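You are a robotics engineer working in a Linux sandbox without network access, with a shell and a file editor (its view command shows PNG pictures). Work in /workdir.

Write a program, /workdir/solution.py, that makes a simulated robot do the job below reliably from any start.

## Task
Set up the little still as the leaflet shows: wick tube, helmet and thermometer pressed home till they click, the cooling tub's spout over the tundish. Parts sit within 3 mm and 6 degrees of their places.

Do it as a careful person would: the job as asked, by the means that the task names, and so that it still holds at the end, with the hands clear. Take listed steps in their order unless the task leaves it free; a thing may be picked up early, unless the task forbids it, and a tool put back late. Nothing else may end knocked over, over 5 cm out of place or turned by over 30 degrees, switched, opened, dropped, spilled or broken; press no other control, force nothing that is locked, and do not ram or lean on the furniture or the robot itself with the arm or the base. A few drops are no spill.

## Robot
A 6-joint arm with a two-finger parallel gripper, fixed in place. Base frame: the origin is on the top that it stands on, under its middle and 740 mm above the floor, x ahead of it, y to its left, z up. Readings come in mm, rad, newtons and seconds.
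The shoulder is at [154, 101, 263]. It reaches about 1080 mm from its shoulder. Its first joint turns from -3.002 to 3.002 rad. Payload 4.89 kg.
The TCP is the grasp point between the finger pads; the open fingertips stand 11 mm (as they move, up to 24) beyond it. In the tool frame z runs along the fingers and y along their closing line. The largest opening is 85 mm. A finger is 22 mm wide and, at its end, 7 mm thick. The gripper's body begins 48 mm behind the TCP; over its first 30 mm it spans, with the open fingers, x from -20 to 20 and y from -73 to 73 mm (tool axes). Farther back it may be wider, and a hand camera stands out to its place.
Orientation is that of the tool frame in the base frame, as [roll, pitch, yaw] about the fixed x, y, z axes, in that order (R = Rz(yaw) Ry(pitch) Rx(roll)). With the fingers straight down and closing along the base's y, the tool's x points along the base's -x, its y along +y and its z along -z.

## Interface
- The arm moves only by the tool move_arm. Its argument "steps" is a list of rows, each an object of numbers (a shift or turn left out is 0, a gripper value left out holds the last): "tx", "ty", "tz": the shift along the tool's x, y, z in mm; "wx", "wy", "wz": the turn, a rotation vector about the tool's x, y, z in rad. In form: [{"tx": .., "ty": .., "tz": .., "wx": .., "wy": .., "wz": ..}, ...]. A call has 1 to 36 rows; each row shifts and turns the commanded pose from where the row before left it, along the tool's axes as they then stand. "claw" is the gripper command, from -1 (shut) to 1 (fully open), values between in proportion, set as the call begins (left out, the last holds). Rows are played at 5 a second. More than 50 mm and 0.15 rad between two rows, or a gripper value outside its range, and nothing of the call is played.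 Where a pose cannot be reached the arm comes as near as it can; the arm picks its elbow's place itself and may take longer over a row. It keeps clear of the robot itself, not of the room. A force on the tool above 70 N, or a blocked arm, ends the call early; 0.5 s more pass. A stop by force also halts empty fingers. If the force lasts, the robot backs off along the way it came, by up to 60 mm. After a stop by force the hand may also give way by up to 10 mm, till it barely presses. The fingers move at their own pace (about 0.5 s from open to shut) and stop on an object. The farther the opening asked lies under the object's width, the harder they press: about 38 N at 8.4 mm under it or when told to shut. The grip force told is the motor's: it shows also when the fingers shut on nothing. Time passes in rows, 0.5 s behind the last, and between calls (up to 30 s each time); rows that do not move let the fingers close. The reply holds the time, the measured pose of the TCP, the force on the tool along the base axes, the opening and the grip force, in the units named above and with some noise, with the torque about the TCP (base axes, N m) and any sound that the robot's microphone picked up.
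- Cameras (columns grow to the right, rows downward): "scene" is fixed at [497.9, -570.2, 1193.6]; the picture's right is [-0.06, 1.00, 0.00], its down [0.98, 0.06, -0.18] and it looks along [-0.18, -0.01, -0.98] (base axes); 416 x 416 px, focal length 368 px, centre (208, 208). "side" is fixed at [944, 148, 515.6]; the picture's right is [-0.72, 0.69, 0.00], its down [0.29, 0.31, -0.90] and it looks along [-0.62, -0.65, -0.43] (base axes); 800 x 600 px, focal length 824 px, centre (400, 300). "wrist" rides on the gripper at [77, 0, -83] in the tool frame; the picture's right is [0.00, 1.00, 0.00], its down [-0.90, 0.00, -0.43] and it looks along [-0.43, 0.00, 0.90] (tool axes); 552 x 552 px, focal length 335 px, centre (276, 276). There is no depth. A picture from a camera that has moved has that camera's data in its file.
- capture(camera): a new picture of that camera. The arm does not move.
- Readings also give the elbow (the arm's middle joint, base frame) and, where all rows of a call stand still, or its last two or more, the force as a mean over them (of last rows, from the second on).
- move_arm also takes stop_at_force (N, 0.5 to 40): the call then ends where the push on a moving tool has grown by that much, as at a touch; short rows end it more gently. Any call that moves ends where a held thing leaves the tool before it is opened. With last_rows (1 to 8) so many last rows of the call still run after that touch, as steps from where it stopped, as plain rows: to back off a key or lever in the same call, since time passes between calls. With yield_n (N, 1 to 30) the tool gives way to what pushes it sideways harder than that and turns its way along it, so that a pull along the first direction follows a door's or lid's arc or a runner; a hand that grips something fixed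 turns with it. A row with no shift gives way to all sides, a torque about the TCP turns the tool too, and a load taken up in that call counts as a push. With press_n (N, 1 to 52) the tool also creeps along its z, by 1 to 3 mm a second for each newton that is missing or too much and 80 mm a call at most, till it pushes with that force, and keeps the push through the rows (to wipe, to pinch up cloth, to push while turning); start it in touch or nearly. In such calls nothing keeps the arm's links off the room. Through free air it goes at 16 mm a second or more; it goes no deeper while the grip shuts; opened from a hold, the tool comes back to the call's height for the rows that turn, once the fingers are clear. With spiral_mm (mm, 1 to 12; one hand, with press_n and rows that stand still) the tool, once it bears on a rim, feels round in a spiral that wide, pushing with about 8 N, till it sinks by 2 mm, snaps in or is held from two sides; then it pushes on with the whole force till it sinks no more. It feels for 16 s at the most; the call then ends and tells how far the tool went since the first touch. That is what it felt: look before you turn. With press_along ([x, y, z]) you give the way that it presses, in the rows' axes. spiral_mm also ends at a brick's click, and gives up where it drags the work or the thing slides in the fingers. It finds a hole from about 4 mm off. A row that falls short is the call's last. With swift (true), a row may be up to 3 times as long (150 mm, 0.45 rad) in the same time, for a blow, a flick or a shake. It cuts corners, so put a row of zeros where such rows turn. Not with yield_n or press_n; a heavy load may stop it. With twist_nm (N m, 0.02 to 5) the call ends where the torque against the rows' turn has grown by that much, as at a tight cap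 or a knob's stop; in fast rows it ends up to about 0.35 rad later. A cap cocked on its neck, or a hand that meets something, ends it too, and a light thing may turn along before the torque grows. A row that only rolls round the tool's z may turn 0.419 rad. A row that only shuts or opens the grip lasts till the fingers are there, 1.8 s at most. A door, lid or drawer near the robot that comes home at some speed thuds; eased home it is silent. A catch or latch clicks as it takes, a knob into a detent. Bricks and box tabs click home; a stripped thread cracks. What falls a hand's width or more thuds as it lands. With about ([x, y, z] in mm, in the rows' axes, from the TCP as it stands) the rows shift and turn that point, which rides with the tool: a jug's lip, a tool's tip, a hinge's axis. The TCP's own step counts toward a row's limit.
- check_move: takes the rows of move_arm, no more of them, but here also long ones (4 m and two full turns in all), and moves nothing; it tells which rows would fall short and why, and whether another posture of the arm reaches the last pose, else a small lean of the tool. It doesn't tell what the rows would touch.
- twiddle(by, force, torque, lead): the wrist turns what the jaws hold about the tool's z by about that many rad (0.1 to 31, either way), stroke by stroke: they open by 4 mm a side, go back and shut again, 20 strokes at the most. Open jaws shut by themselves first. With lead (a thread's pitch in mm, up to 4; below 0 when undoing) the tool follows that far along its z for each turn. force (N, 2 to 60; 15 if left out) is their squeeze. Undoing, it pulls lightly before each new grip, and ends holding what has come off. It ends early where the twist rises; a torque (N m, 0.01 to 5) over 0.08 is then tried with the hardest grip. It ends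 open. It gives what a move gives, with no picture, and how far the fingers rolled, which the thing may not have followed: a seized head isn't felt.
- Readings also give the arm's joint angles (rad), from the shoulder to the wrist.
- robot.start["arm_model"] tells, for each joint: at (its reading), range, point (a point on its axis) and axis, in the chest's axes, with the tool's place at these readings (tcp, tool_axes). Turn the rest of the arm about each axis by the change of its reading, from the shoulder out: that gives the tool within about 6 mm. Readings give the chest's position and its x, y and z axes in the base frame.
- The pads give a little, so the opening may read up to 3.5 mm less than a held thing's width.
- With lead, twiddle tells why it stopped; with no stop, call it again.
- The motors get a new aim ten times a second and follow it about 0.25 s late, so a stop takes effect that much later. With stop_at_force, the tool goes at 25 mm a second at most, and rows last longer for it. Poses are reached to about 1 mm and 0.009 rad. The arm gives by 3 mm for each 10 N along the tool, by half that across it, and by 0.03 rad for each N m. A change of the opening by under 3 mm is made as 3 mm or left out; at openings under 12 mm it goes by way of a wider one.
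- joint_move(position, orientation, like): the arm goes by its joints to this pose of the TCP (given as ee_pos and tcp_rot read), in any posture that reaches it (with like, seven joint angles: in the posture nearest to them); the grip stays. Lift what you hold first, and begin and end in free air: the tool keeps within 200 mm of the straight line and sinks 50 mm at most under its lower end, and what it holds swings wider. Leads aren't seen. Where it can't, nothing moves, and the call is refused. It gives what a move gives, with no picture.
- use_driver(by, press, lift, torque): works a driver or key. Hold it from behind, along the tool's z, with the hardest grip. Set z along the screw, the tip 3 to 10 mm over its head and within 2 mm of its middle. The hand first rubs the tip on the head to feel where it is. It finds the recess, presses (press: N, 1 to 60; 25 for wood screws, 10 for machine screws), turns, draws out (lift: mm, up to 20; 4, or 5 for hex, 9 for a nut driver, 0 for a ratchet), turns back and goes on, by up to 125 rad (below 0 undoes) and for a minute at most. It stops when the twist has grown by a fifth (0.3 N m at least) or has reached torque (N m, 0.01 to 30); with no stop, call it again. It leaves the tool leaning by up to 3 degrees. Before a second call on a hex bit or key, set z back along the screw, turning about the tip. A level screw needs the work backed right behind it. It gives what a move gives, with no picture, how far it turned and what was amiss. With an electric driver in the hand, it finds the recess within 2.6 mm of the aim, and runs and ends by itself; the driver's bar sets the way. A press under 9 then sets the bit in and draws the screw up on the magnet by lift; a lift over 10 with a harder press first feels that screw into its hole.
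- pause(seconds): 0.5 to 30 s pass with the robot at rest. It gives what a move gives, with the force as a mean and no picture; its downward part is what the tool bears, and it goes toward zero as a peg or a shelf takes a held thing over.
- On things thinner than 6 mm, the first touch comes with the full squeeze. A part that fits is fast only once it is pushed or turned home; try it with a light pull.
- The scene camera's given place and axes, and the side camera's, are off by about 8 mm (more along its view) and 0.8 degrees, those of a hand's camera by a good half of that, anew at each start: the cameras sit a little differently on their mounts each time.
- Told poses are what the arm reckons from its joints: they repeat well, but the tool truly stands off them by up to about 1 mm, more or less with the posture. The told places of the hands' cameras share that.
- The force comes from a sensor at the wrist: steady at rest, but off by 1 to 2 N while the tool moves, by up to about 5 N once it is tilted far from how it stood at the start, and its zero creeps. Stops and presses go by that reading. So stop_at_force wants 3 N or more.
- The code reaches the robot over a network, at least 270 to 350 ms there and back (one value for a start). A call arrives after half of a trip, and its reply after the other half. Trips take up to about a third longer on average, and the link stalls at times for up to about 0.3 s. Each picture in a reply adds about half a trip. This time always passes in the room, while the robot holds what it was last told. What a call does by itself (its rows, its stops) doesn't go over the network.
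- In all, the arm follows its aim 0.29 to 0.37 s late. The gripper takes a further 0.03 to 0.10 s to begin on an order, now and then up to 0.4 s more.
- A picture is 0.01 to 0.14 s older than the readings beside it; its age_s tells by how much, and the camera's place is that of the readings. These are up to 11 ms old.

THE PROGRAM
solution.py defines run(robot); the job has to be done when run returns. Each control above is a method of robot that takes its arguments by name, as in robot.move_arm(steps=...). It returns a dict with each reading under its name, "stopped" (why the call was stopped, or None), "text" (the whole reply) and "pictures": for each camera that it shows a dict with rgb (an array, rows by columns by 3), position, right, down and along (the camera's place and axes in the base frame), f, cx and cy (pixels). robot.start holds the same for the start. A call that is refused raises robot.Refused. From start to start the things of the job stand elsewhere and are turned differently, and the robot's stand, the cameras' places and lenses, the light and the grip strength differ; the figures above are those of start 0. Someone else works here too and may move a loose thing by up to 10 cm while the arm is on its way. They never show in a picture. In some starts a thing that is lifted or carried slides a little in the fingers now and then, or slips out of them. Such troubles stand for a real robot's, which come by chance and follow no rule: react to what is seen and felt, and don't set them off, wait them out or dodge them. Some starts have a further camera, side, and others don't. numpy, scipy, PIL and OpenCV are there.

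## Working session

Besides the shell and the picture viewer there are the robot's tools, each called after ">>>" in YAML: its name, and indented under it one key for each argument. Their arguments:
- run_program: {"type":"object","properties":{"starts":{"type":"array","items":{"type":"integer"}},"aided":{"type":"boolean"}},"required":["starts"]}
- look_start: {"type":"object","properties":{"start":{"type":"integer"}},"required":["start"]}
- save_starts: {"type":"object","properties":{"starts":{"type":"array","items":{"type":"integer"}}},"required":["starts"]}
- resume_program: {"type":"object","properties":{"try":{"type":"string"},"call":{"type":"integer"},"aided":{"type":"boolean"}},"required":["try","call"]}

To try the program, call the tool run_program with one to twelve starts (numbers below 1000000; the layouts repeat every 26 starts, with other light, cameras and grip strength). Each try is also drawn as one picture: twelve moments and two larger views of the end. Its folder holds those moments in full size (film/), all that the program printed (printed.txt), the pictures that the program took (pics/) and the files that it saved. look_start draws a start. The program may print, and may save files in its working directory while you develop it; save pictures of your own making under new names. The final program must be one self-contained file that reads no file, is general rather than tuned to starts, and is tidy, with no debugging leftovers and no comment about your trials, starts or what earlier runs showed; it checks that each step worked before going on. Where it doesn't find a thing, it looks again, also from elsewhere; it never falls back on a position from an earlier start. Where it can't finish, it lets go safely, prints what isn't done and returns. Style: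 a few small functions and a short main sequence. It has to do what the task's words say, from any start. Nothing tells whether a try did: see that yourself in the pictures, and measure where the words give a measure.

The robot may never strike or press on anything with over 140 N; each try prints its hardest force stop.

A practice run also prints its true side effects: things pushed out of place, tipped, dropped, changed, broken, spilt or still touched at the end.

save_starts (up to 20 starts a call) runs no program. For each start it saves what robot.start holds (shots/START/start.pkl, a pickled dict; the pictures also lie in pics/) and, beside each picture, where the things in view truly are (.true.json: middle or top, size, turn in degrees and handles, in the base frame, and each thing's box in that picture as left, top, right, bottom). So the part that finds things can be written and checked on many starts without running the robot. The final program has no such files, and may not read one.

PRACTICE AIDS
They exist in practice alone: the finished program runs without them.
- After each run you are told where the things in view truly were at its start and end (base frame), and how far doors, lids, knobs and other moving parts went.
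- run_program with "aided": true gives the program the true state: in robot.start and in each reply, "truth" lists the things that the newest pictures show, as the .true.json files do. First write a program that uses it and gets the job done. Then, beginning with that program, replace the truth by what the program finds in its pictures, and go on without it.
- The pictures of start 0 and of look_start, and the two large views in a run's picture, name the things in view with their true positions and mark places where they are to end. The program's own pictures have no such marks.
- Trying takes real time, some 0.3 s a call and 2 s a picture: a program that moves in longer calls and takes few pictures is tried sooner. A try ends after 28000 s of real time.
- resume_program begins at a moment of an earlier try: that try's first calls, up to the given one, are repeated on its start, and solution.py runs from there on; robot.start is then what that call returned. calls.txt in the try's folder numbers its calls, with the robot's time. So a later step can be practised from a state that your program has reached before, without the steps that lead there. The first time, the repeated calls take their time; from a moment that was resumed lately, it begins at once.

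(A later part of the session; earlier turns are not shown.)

```bash
cd /workdir && ls && wc -l src/* && cat dev/build.sh && cat dev/spy.py
```

```text
__pycache__
data
dev
logs
pics
runs
shots
solution.py
src
start0
view
   93 src/a_head.py
  139 src/b_model.py
  195 src/c_parts.py
  243 src/d_view.py
  229 src/e_find.py
  107 src/f_arm.py
  222 src/g_plan.py
  152 src/h_move.py
  150 src/i_look.py
  258 src/j_job.py
 1788 total
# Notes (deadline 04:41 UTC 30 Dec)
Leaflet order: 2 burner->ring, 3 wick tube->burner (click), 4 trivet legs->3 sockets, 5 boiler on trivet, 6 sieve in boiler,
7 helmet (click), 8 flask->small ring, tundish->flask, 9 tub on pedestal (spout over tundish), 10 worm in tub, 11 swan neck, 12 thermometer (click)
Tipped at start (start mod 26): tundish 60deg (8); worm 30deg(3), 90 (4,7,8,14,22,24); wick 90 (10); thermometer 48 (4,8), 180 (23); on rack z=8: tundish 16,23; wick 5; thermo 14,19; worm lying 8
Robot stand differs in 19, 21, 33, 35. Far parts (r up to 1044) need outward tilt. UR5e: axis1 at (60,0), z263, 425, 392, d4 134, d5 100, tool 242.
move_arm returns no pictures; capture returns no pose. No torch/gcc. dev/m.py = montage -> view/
claw is a call argument. Commanded pose persists between calls (after force stop it lies where the tool got). Fingertip beyond TCP: w85:11, 70:16.3, 50:21, 30:23.9, 0:23.9. Table z=0.
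Files >40MB get lost on restarts; run pics may vanish too. Truth 'centre' is bbox centre (tub body = centre+17*(-sin yaw,cos yaw); spout along local -y).
Grip widths: burner 44, boiler neck 56, sieve knob 11.7, helmet collar 20, flask 36, tundish 30, worm collar 20.5, thermo 27.5, trivet ring radial 12.8, pipe 8.8
#!/bin/bash
# build.sh [extra files]: concatenates src/*.py (+extras) into solution.py
cd /workdir; cat src/*.py "$@" | python -c "import sys; open('solution.py','w').write(sys.stdin.read().rstrip()+'\n')"; python -m py_compile solution.py && wc -l solution.py


import pickle,time,sys,traceback
np.set_printoptions(precision=1,suppress=True,linewidth=200,legacy='1.25')
LOG=[]; TXT=open('trace.txt','w'); S=None; STOP=None
def say(*a): print(f'#{S.n}',*a,file=TXT,flush=True)
def stack():
    f=sys._getframe(2); out=[]; part=''
    while f:
        n=f.f_code.co_name
        if n in ('install',): part=f.f_locals['part'].name
        if n not in ('look','wrapped','run','<module>','play','<genexpr>') and f.f_globals is globals(): out.append(n)
        f=f.f_back
    return part+':'+'<'.join(o for o in out if o!='install')
class Spy:
    def __init__(s,r): s.r=r; s.start=r.start; s.Refused=r.Refused; s.truth={t['name'].split()[-1]:t for t in r.start.get('truth',[])}; s.last=r.start; s.n=0; s.arm=None
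    def move_arm(s,**k):
        s.n+=1; s.last=r=s.r.move_arm(**k)
        if (r['stopped'] and 'as was asked' not in r['stopped']) or 'press_n' in k or 'heard' in r['text']: say('   MOVE',stack(),[a for a in k if a not in('steps','press_along')],' | '.join(l.split(';')[0] for l in r['text'].split('\n') if not l.startswith(('chest','joint','elbow','tcp_rot','time','ee_pos','torque','grip_f','mean'))))
        return r
    def capture(s,**k):
        s.n+=1; c=s.r.capture(**k)
        for t in c.get('truth',[]):
            n=t['name'].split()[-1]; o=s.truth.get(n); s.truth[n]=t
            if o and np.linalg.norm(np.subtract(o['centre'],t['centre']))>3 and not (s.cur and tn(s.cur)==n and not stack().count('take')): say('   TRUTH MOVED',n,o['centre'],t['centre'],t['tilt'])
        for p in c['pictures'].values():
            p=dict(p); p['rgb']=cv2.imencode('.jpg',p['rgb'],[1,93,cv2.IMWRITE_JPEG_SAMPLING_FACTOR,cv2.IMWRITE_JPEG_SAMPLING_FACTOR_444])[1]
            a=s.arm; LOG.append((stack(),p,{k:v for k,v in s.last.items() if k!='pictures'},c.get('truth'),dict(n=s.n,mount=a.mount,wood=a.wood,load=a.load and a.load.name,poses={t.name:t.pose for t in a.things})))
        return c
    cur=None
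def tn(p): return {'wick tube':'tube','swan neck':'pipe','base board':'board'}.get(p.name,p.name)
def terr(p):
    t=S.truth.get(tn(p))
    if t is None or p.pose is None: return 'none' if p.pose is None else f'{p.middle} tilt {np.degrees(tilt_of(p.pose)):.0f}'
    h=apply(p.pose,p.shape.hull); c=p.middle if p.name not in('worm',) else p.middle
    y=''
    if p.fold!=ROUND and t['tilt']<10: y=f" yaw {np.degrees(wrap(heading(p.pose[:3,0])-np.radians(t['yaw']-90*(p.name=='tub')),2*np.pi/p.fold)):.1f}"
    return f"err {c-t['centre']} tilt {np.degrees(tilt_of(p.pose)):.1f}/{t['tilt']}{y}"
def hook(name,after,before=None):
    f=globals()[name]
    def wrapped(*a,**k):
        b=before(*a) if before else None; t0=time.process_time()
        try: r=f(*a,**k)
        except Trouble as e: say(' ',name,'TROUBLE',e); raise
        m=after(r,b,*a)
        if m is not None: say(' ',name,m,*([f'{time.process_time()-t0:.0f}s'] if time.process_time()-t0>8 else []))
        return r
    globals()[name]=wrapped
class Quit(BaseException): pass
def _inst(arm,part,*a):
    S.cur=part; say('==',part.name,S.last['time'])
    if STOP==part.name: raise Quit
def _fe(r,b,arm,board,rack,leaf,wall,parts):
    for p in parts: say('    ',p.name,terr(p))
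    t=S.truth.get('leaflet'); return f"mount {arm.mount[:3,3]} board {board.pose[:2,3]} leaflet {leaf.pose[:2,3]} {t and t['centre']} rack {rack.pose is not None and (inverse(board.pose)@rack.pose)[:3,3]}"
_init=Arm.__init__
def _i(s,*a): _init(s,*a); S.arm=s
Arm.__init__=_i
hook('install',lambda *a:None,_inst); hook('find_everything',_fe)
hook('find_board',lambda v,b,arm,board,sc:f"{agreement(board.shape,board.pose,[v],[])[0]:.2f} {board.pose[:2,3]}")
hook('combed',lambda r,b,*a:f"{r[0]:.2f}")
hook('calibrate_on',lambda V,b,arm,board,h:f"{agreement(board.shape,board.pose,V,[])[0]:.2f}")
hook('survey',lambda V,b,*a:len(V))
hook('identify',lambda r,b,parts,views,*a:f"found {[(p.name,round(agreement(p.shape,p.pose,best_views(views,p.middle),S.arm.others(p))[0],2)) for p in b if p.pose is not None]} missing {[p.name for p in parts if p.pose is None]}",lambda parts,*a:[p for p in parts if p.pose is None])
hook('locate',lambda r,b,p,v,o:f"{agreement(p.shape,p.pose,v[-1:],o)[0]:.2f} moved {p.pose[:3,3]-b[:3,3]} {terr(p)}",lambda p,*a:p.pose)
hook('plan_move',lambda r,b,p,*a:r and f"cost {r.cost:.1f} w {r.width} lift {r.lift} lean {np.degrees(np.pi-tilt_of(r.pick)):.0f}/{np.degrees(np.pi-tilt_of(r.drop)):.0f} at {r.pick[:3,3]}")
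hook('plan_regrip',lambda *a:'')
hook('take',lambda r,b,arm,*a:f"width {arm.opening} F {arm.force}")
hook('check_hold',lambda r,b,arm,v:f"{agreement(arm.load.shape,arm.load.pose,[v],[])[0]:.2f} d {(arm.in_hand-b)[:3,3]} {np.degrees(b[:3,:3]@turn_between(b,arm.in_hand))} {terr(arm.load)}",lambda arm,v:arm.in_hand.copy())
hook('sighted',lambda r,b,arm,t,m,rad,v,e=np.eye(4):f"{t.name} {e[:2,3]} + {(r.pose-t.pose-e)[:2,3]}")
hook('lower',lambda r,b,arm,p,drop:f"{r} {(arm.tool-drop)[:3,3]} F {arm.force-b}",lambda arm,*a:arm.force)
hook('press',lambda r,b,arm,u,f:f"clicked {arm.clicked} sank {(arm.tool-b[0])[:3,3]} calls {S.n-b[1]} F {arm.force-u}",lambda arm,u,f:(arm.tool,S.n))
hook('misfit',lambda r,b,arm,p,bo:f"{r[0]:.2f} score {agreement(p.shape,p.pose,r[1],arm.others(p))[0]:.2f} d {p.middle-apply(p.nearest(p.home,p.pose),p.shape.middle)} {terr(p)}")
for _n in ('put','push_home','set_down','search','study','let_go'): hook(_n,(lambda *a:None) if _n=='put' else (lambda *a:''))
_run=run; _print=print
def print(*a,**k):
    if 'file' in k: return _print(*a,**k)
    say('PRINT',*a)
    if 'in place' not in str(a[0]) or 'Stopped' in str(a[0]): _print(*a)
def run(robot):
    global S
    S=Spy(robot)
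    try: _run(S)
    except Quit: pass
    except Exception: say(traceback.format_exc()); raise
    finally: pickle.dump(LOG,open('log.pkl','wb')); pickle.dump({t.name:t.pose for t in S.arm.things},open('poses.pkl','wb')); say('END',S.last['time'],time.process_time())
```

```bash
cd /workdir && cat src/a_head* src/b_model* src/c_parts*
```

```text
"""Sets up the little still in the leaflet's order.

Every part has a surface model. The wrist camera, calibrated on the base board, fits these
models to edges and colours; grasps and paths are chosen clear of everything that was found.
Lengths are in mm, angles in rad, and poses are 4 x 4 matrices in the robot's base frame.
"""
import copy
import heapq
import itertools
from contextlib import suppress
from dataclasses import dataclass, replace
from functools import lru_cache, partial

import cv2
import numpy as np
from scipy import ndimage
from scipy.optimize import linear_sum_assignment
from scipy.spatial import ConvexHull
from scipy.spatial.transform import Rotation

UP = np.array([0.0, 0.0, 1.0])


class Trouble(Exception):
    """A step did not work out."""


# ---------------------------------------------------------------- poses

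def frame(at=(0, 0, 0), turn=(0, 0, 0)):
    """The pose at a point, turned by a rotation vector."""
    pose = np.eye(4)
    pose[:3, :3] = cv2.Rodrigues(np.array(turn, float))[0]
    pose[:3, 3] = at
    return pose


def spin(angle):
    return frame(turn=(0, 0, angle))


def pitch(angle):
    return frame(turn=(0, angle, 0))


def raised(pose, height):
    return frame((0, 0, height)) @ pose


def backed(tool, distance):
    return tool @ frame((0, 0, -distance))


def apply(pose, points):
    return np.asarray(points) @ pose[:3, :3].T + pose[:3, 3]


def inverse(pose):
    return np.linalg.inv(pose)


def unit(vectors):
    return vectors / (np.linalg.norm(vectors, axis=-1, keepdims=True) + 1e-12)


def turn_between(a, b):
    """The rotation vector from pose a to pose b, in a's axes."""
    return cv2.Rodrigues(a[:3, :3].T @ b[:3, :3])[0].ravel()


def apart(a, b):
    """The distance and the angle between two poses."""
    return np.linalg.norm(a[:3, 3] - b[:3, 3]), np.linalg.norm(turn_between(a, b))


def tilt_of(pose):
    return np.arccos(np.clip(pose[2, 2], -1, 1))


def heading(vector):
    return np.arctan2(vector[1], vector[0])


def wrap(angle, period=2 * np.pi):
    return (angle + period / 2) % period - period / 2


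def spread(weights, count):
    """Indices of `count` samples, evenly spread by weight."""
    total = np.cumsum(weights)
    return np.searchsorted(total, (np.arange(count) + 0.5) / count * total[-1])


# ---------------------------------------------------------------- surface models

WOOD, BROWN, COPPER, BRASS, PALE, GREEN, BLUE, DARK = range(8)


def resample(path, step):
    """Points along a polyline, its corners kept, and the leg that each gap belongs to."""
    path = np.array(path, float)
    counts = np.ceil(np.linalg.norm(np.diff(path, axis=0), axis=1) / step).astype(int)
    points = [np.linspace(a, b, n, endpoint=False) for a, b, n in zip(path, path[1:], counts)]
    return np.vstack(points + [path[-1:]]), np.repeat(np.arange(len(counts)), counts)


def lathe(profile, paint, at=(0, 0, 0), step=0.8):
    """A (radius, height) profile turned round z; `paint` is one colour, or one for each leg."""
    points, legs = resample(profile, step)
    angle = np.linspace(0, 2 * np.pi, max(24, int(2 * np.pi * points[:, 0].max() / step)) + 1)
    radius, height = points[:, :1], points[:, 1:]
    grid = np.dstack([radius * np.cos(angle), radius * np.sin(angle), height + 0 * angle])
    return grid + at, np.broadcast_to(paint, len(profile) - 1)[legs]


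def tube(path, radius, paint, across=(0, 1, 0)):
    """A round tube along a path that never runs in the direction `across`."""
    points, _ = resample(path, 0.8)
    along = unit(np.gradient(points, axis=0))
    u = unit(np.cross(along, across))
    angle = np.linspace(0, 2 * np.pi, 25)[:, None]
    ring = u[:, None] * np.cos(angle) + np.cross(along, u)[:, None] * np.sin(angle)
    return points[:, None] + radius * ring, np.full(len(points) - 1, paint)


def slab(length, width, height, paint, pose=np.eye(4), bevel=0.1, step=2.0):
    """A box that stands on the xy plane of `pose`."""
    half = np.array([length, width]) / 2
    outline, _ = resample(np.array([(1, 1), (-1, 1), (-1, -1), (1, -1), (1, 1)]) * half, step)
    middle = half.min() - 0.1
    rows, _ = resample([(middle, 0), (0, 0), (0, height - bevel), (bevel, height), (middle, height)], step)
    grid = np.array([np.c_[outline * (1 - inset / half), np.full(len(outline), z)] for inset, z in rows])
    return apply(pose, grid), np.full(len(rows) - 1, paint)


def facets(grid, paint):
    """The faces of a closed grid, and its edges with the normals on either side."""
    cross = np.cross(grid[:-1, 1:] - grid[1:, :-1], grid[1:, 1:] - grid[:-1, :-1])
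    normal = unit(cross)
    paint = np.broadcast_to(paint[:, None], normal.shape[:2])
    centre = (grid[:-1, 1:] + grid[1:, :-1] + grid[1:, 1:] + grid[:-1, :-1]) / 4
    faces = np.dstack([centre, normal, np.linalg.norm(cross, axis=2) / 2, paint])
    rings = np.dstack([grid[1:-1, :-1], grid[1:-1, 1:], normal[:-1], normal[1:], paint[:-1] != paint[1:]])
    ribs = np.dstack([grid[:-1, :-1], grid[1:, :-1], normal, np.roll(normal, 1, axis=1), 0 * paint])
    edges = np.vstack([rings.reshape(-1, 13), ribs.reshape(-1, 13)])
    marked = (np.sum(edges[:, 6:9] * edges[:, 9:12], axis=1) < 1 - 1e-6) | (edges[:, 12] > 0)
    return faces.reshape(-1, 8), edges[marked].astype(np.float32)


class Shape:
    """A rigid surface: tells its distance, its outline and colours as seen from a point, and what it hides."""

    def __init__(self, *pieces):
        faces, edges = (np.vstack(group) for group in zip(*(facets(*piece) for piece in pieces)))
        self.read_faces(faces)
        self.read_edges(edges)
        self.lugs = self.portion(lambda points: self.distance(apply(spin(2.6), points)) > 1.5)
        self.round = not len(self.lugs.faces)

    def read_faces(self, faces):
        points = faces[:, :3]
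        self.middle, self.half = (points.max(0) + points.min(0)) / 2, np.ptp(points, axis=0) / 2
        self.centroid = np.average(points, axis=0, weights=faces[:, 6])
        self.reach = np.linalg.norm(points - self.middle, axis=1).max()
        self.hull = points[ConvexHull(points).vertices]
        self.spacing = 2 + self.reach / 30
        spaced = np.unique((points // self.spacing) @ (1e6, 1e3, 1), return_index=True)[1]
        self.cloud, self.cloud_paints = points[spaced], faces[spaced, 7].astype(int)
        shuffled = faces[np.random.default_rng(0).permutation(len(faces))]
        paints = shuffled[:, 7].astype(int)
        self.faces = shuffled[spread(shuffled[:, 6] / np.sqrt(np.bincount(paints, shuffled[:, 6])[paints]), 400)]
        self.grain = max(1.0, self.reach / 75)
        self.low = points.min(0) - 8 * self.grain
        cells = np.rint((points - self.low) / self.grain).astype(int)
        self.solid = np.zeros(cells.max(0) + 9, bool)
        self.solid[tuple(cells.T)] = True
        self.field = ndimage.distance_transform_edt(~self.solid, self.grain).astype(np.float32)

    def read_edges(self, edges):
        self.at = (edges[:, :3] + edges[:, 3:6]) / 2
        self.run = edges[:, 3:6] - edges[:, :3]
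        self.sides = np.stack([edges[:, 6:9], edges[:, 9:12]])
        self.planes = np.sum(self.sides * self.at, axis=2)
        self.crease = (np.sum(self.sides[0] * self.sides[1], axis=1) < 0.85) | (edges[:, 12] > 0)

    def portion(self, wanted):
        """The same solid, with only the outline and the faces at the wanted points."""
        part, keep = copy.copy(self), wanted(self.at)
        part.at, part.run, part.crease = self.at[keep], self.run[keep], self.crease[keep]
        part.sides, part.planes = self.sides[:, keep], self.planes[:, keep]
        part.faces = self.faces[wanted(self.faces[:, :3])]
        return part

    def distance(self, points):
        """How far points lie from the surface. This and the next methods work in the shape's own frame."""
        cells = (points - self.low) / self.grain
        inside = np.clip(cells, 0, np.subtract(self.solid.shape, 1))
        beyond = np.linalg.norm(cells - inside, axis=1) * self.grain
        return np.hypot(ndimage.map_coordinates(self.field, inside.T, order=1), beyond)

    def hides(self, points, eye):
        """Which points lie behind the surface."""
        rays = eye - points + 1e-6
        walls = (self.middle + np.outer((-1, 1), self.half + self.grain)[:, None] - points) / rays
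        first, last = walls.min(axis=0).max(axis=1, initial=0), walls.max(axis=0).min(axis=1, initial=1)
        hidden = first < last
        if hidden.any():
            starts = (points + first[:, None] * rays - self.low)[hidden] / self.grain + 0.5
            runs = ((last - first)[:, None] * rays)[hidden] / self.grain
            shares = np.linspace(0, 1, int(np.abs(runs).max() / 0.6) + 2, dtype=np.float32)[1:, None, None]
            cells = (starts.T.astype(np.float32) + shares * runs.T.astype(np.float32)).astype(np.int32)
            hidden[hidden] = self.solid[cells[:, 0], cells[:, 1], cells[:, 2]].any(axis=0)
        return hidden

    def outline(self, eye, count):
        """Points and directions along the rims and limbs that show."""
        front = self.sides @ eye.astype(np.float32) > self.planes
        drawn = np.flatnonzero((front[0] != front[1]) | (self.crease & front[0]))
        drawn = drawn[spread(np.linalg.norm(self.run[drawn], axis=1), count)] if len(drawn) else drawn
        lifted = self.at[drawn] + 1.5 * self.grain * unit(self.sides[0, drawn] + self.sides[1, drawn])
        drawn = drawn[~self.hides(lifted, eye)]
        return self.at[drawn], unit(self.run[drawn])

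    def patches(self, eye, up, count):
        """Points and paints on the faces that show, but for pale walls: they mirror the table."""
        faces = self.faces[:count]
        facing = np.sum(faces[:, 3:6] * unit(eye - faces[:, :3]), axis=1)
        faces = faces[(facing > 0.3) & ((faces[:, 7] != PALE) | (faces[:, 3:6] @ up > 0.3))]
        faces = faces[~self.hides(faces[:, :3] + 1.5 * self.grain * faces[:, 3:6], eye)]
        return faces[:, :3], faces[:, 7].astype(int)


# ---------------------------------------------------------------- the still's parts

ROUND = 24
BURNER_RING, PEDESTAL, FLASK_RING = (-72.5, 12.8, 0), (87.5, 12.8, 0), (87.5, -47.2, 0)


def ring(inner, outer, low, high, paint, at=(0, 0, 0), chamfer=1.0):
    profile = [(outer, low), (outer, high), (inner + chamfer, high), (inner, high - chamfer), (inner, low)]
    return lathe(profile, paint, at)


def threefold(radius):
    return [(radius * np.cos(a), radius * np.sin(a), 0) for a in np.radians((90, 210, 330))]


def board_shape():
    screws = [lathe([(4.1, 16), (4.1, 17.7), (0, 17.7)], PALE, (x, y, 0)) for x in (-125.6, 125.6) for y in (-65.5, 65.5)]
    sockets = [ring(3.8, 7.9, 16, 25, BRASS, np.add(at, BURNER_RING)) for at in threefold(46)]
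    pedestal = lathe([(20.8, 16), (12.7, 28), (12.7, 88.4), (33.6, 88.4), (33.6, 99), (31.1, 99), (29.6, 97.5),
                      (29.6, 92.3), (0, 92.3)], [BROWN] * 2 + [BRASS] * 6, PEDESTAL)
    return Shape(slab(274.5, 153.6, 16.2, BROWN, bevel=1.2), pedestal, *screws, *sockets,
                 ring(23.1, 27, 16, 22, BRASS, BURNER_RING), ring(19.4, 23.1, 16, 22, BRASS, FLASK_RING))


def rack_shape():
    sockets = [ring(outer - 4.5, outer, 8, top, WOOD, (x, -59.8, 0))
               for x, outer, top in ((-4, 7.2, 19), (51, 8.9, 13), (101, 8.4, 19), (169, 8.2, 18.5))]
    return Shape(slab(219, 105, 8, WOOD, frame((86, -32, 0)), 0.5, 1.5), *sockets,
                 ring(5, 9.7, 8, 58, WOOD), ring(5, 9.7, 8, 27.5, WOOD, (160, 0, 0)))


def leaflet_shape():
    sheet = frame((0, -96.5, 0), (1.083, 0, 0)) @ frame((0, 151, -3))
    plan = slab(110, 66, 1, COPPER, sheet @ frame((141, -101.5, 3)), step=3)
    prop = slab(390, 256, 3, PALE, frame((0, 68, 127), (1.77, 0, 0)), step=3)
    return Shape(slab(420, 302, 3, PALE, sheet, step=3), slab(420, 193, 2, PALE, step=3), plan, prop)


def stand_shape():
    """The robot's own plate, foot and mast."""
    return Shape(slab(280, 359, 38, DARK, frame((13, -39, 66)), step=5),
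                 lathe([(135, 0), (135, 66)], DARK, step=5),
                 lathe([(85, 100), (85, 340), (0, 340)], DARK, (60, 0, 0), step=5),
                 lathe([(27, 100), (27, 800), (0, 800)], DARK, (-85, -180, 0), step=5))


def wall_shape():
    return Shape(slab(2000, 20, 700, PALE, step=12))


def burner_shape():
    return Shape(lathe([(0, 0), (21, 0), (22, 1), (22, 20), (9.6, 26.5), (9.6, 31), (5.5, 31), (4.5, 29.6),
                        (4.5, 24), (0, 24)], PALE))


def wick_shape():
    return Shape(lathe([(0, 0), (3, 0), (4, 1), (4, 5.4), (8, 5.4), (8, 14.8), (2.8, 14.8), (2.8, 19), (0, 19)],
                       [BRASS] * 6 + [PALE] * 2, step=0.5))


def trivet_shape():
    legs = [lathe([(0, 0), (2, 0), (3, 1), (3, 62)], DARK, at) for at in threefold(46)]
    return Shape(lathe([(37, 62), (50, 62), (50, 70), (39, 70), (37, 68), (37, 62)], DARK), *legs)


def boiler_shape():
    return Shape(lathe([(0, 0), (34, 0), (36, 2), (36, 6), (45.5, 6), (49, 16), (49, 24.4), (49.6, 25), (49, 25.6),
                        (48.5, 36), (42, 48), (28, 57), (28, 72), (24.5, 72), (23, 70.5), (23, 54), (20, 54),
                        (20, 40), (0, 20)], COPPER))


def sieve_shape():
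    return Shape(lathe([(0, 0), (22, 0), (22, 3), (2.9, 3), (2.9, 20.4), (6, 20.4), (6, 31), (0, 31)], PALE))


def helmet_shape():
    return Shape(lathe([(0, 0), (21, 0), (22.4, 1.5), (22.4, 8), (25, 8), (28.5, 16), (29.6, 24), (27.5, 34),
                        (21.8, 44.2), (10.1, 52.5), (10.1, 70), (8, 70), (5, 66.8), (5, 52), (0, 52)],
                       [COPPER] * 9 + [BRASS] * 5))


def flask_shape():
    return Shape(lathe([(0, 0), (17.8, 0), (18, 1.5), (18, 26), (9, 36.3), (9, 44), (4.8, 44), (4.8, 30), (0, 30)], GREEN))


def tundish_shape():
    return Shape(lathe([(0, 0), (2.7, 0), (3.7, 1.5), (3.7, 12.8), (15.2, 22.6), (15.2, 31.1), (13.3, 31.1),
                        (13.3, 23.5), (1.7, 12.3), (0, 12.3)], [PALE] * 5 + [BLUE] + [PALE] * 3, step=0.6))


def tub_shape():
    body = lathe([(0, 0), (28, 0), (29, 1), (29, 68), (26.9, 68), (26.9, 6), (26.3, 4.3), (25, 3.3), (23, 3), (0, 3)],
                 [PALE] * 4 + [BLUE] * 5)
    spout = tube([(29, 0, 16.2), (54.6, 0, 14.8), (58.4, 0, 13.3), (59.8, 0, 10), (59.8, 0, 5.2)], 3, BRASS)
    return Shape(body, spout, ring(3.5, 8.5, 3, 10.5, BRASS, chamfer=2.4))


def worm_shape():
    turns = np.linspace(0, 4, 49)
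    helix = np.c_[18.1 * np.cos(2 * np.pi * turns), 18.1 * np.sin(2 * np.pi * turns), 13.6 + 9.9 * turns]
    collar = lathe([(0, 58), (3, 58), (3, 63.3), (10.1, 63.3), (10.1, 84), (8, 84), (5, 80.8), (5, 66), (0, 66)],
                   [COPPER] * 2 + [BRASS] * 6)
    return Shape(collar, tube([(0, 0, 10.8), *helix, (0, 0, 58.5)], 2.8, COPPER, UP),
                 lathe([(0, 0), (2, 0), (3, 1), (3, 12), (0, 13)], COPPER))


def pipe_shape():
    head = lathe([(0, 0), (3.5, 0), (4.3, 1), (4.3, 32.5), (7.5, 32.5), (7.5, 57.5), (4, 57.5), (2.5, 55.8),
                  (2.5, 46.5), (0, 46.5)], [COPPER] * 3 + [BRASS] * 6)
    bend = [(6, 0, 38.8), (60, 0, 42.7), (150.8, 0, 22.7), (156.5, 0, 18.5), (160, 0, 10.8), (160, 0, -31.5)]
    return Shape(head, tube(bend, 4.35, COPPER))


def thermometer_shape():
    return Shape(lathe([(0, 0), (1.4, 0), (2, 0.8), (2, 11), (14, 14), (14, 24), (0, 24)], PALE, step=0.6))


@dataclass(eq=False)
class Thing:
    """Something on the table; for a part, also how it is held and where it belongs."""
    name: str
    shape: Shape
    grips: list = ()            # (pose whose y is the closing line, width, drawback)
    base: "Thing" = None        # what it is put on
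    seat: tuple = (0, 0, 0)     # where its foot belongs, in the base's frame
    entry: float = 0.0          # how deep it sinks into its seat
    slack: float = 3.0          # if it first bears higher over its seat than this, it is on a rim
    fold: int = ROUND           # in how many turns about its axis it fits
    facing: float = 0.0         # its turn on its base
    bridges_to: "Thing" = None  # what takes its other end
    clicks: bool = False
    top: float = 0.0            # the height of its flat top, if parts may lie on it
    printed: bool = False       # whether it shows pictures in every paint
    pose: np.ndarray = None
    lost_at: np.ndarray = None  # where it was last, while its pose is not known
    seated: bool = False
    tries: int = 0

    @property
    def middle(self):
        return apply(self.pose, self.shape.middle)

    @property
    def crown(self):
        """The top of its axis, in its own frame."""
        return UP * (self.shape.middle[2] + self.shape.half[2])

    @property
    def home(self):
        """The pose in which it belongs."""
        at = apply(self.base.pose, self.seat)
        toward = self.bridges_to.pose[:3, 3] - at if self.bridges_to else self.base.pose[:3, 0]
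        return frame(at) @ spin(heading(toward) + self.facing)

    def lose(self):
        self.lost_at, self.pose = self.middle, None

    def likenesses(self, pose):
        """The poses that are as good as this one."""
        return np.array([pose @ spin(2 * np.pi * k / self.fold) for k in range(self.fold)])

    def nearest(self, pose, wanted):
        """Of the poses that are as good as this one, the one nearest to the wanted one."""
        turn = heading((inverse(pose) @ wanted)[:3, 0])
        return pose @ spin(turn if self.fold == ROUND else turn - wrap(turn, 2 * np.pi / self.fold))


def waist(height, width, drawback=0.0, turn=0.0):
    """A grip across a part's axis."""
    return frame((0, 0, height), (0, 0, turn)), width, drawback


def still_parts(board):
    """The parts in the leaflet's order."""
    circle = np.radians(np.arange(0, 360, 15))
    on_ring = [(spin(turn) @ frame((0, 42.8, 66)) @ spin(flip), 14.5, 0) for turn in circle[:8] for flip in (0, np.pi)]
    spout_in_sight = [waist(54, 58, 1.5 + 1.5 * np.cos(turn), turn) for turn in circle]
    on_bend = [(frame((x, 0, z), (0, slope, 0)) @ spin(flip) @ frame(turn=(roll, 0, 0)) @ pitch(np.pi / 2), 8.8, drawback)
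               for x, z, slope, drawback in ((62, 42.2, 0, 0), (44, 41.5, -0.07, 0.3), (80, 38.3, 0.217, 0.5))
               for flip in (0, np.pi) for roll in circle[::6] if x != 62 or abs(np.sin(roll)) < 0.5]
    burner = Thing("burner", burner_shape(), [waist(14, 44)], board, (*BURNER_RING[:2], 16), 6)
    wick = Thing("wick tube", wick_shape(), [waist(9.8, 16)], burner, (0, 0, 26), 5, clicks=True)
    trivet = Thing("trivet", trivet_shape(), on_ring, board, (*BURNER_RING[:2], 16), 9, fold=3)
    boiler = Thing("boiler", boiler_shape(), [waist(66, 56)], trivet, (0, 0, 64), 6)
    sieve = Thing("sieve", sieve_shape(), [waist(26, 12)], boiler, (0, 0, 54), 18)
    helmet = Thing("helmet", helmet_shape(), [waist(62, 20), waist(24, 59, 2)], boiler, (0, 0, 62), 23, 6, clicks=True)
    flask = Thing("flask", flask_shape(), [waist(19, 36)], board, (*FLASK_RING[:2], 16), 6)
    tundish = Thing("tundish", tundish_shape(), [waist(26, 30)], flask, (0, 0, 30), 14)
    tub = Thing("tub", tub_shape(), spout_in_sight, board, (*PEDESTAL[:2], 92), 7, fold=1, facing=-np.pi / 2)
    worm = Thing("worm", worm_shape(), [waist(75, 20.4), waist(33, 42, 2)], tub, (0, 0, 4), 65)
    pipe = Thing("swan neck", pipe_shape(), on_bend, helmet, (0, 0, 51.5), 18, 6, fold=1, bridges_to=worm)
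    thermometer = Thing("thermometer", thermometer_shape(), [waist(19, 28)], pipe, (0, 0, 46.5), 11, 9.5, clicks=True)
    return [burner, wick, trivet, boiler, sieve, helmet, flask, tundish, tub, worm, pipe, thermometer]
```

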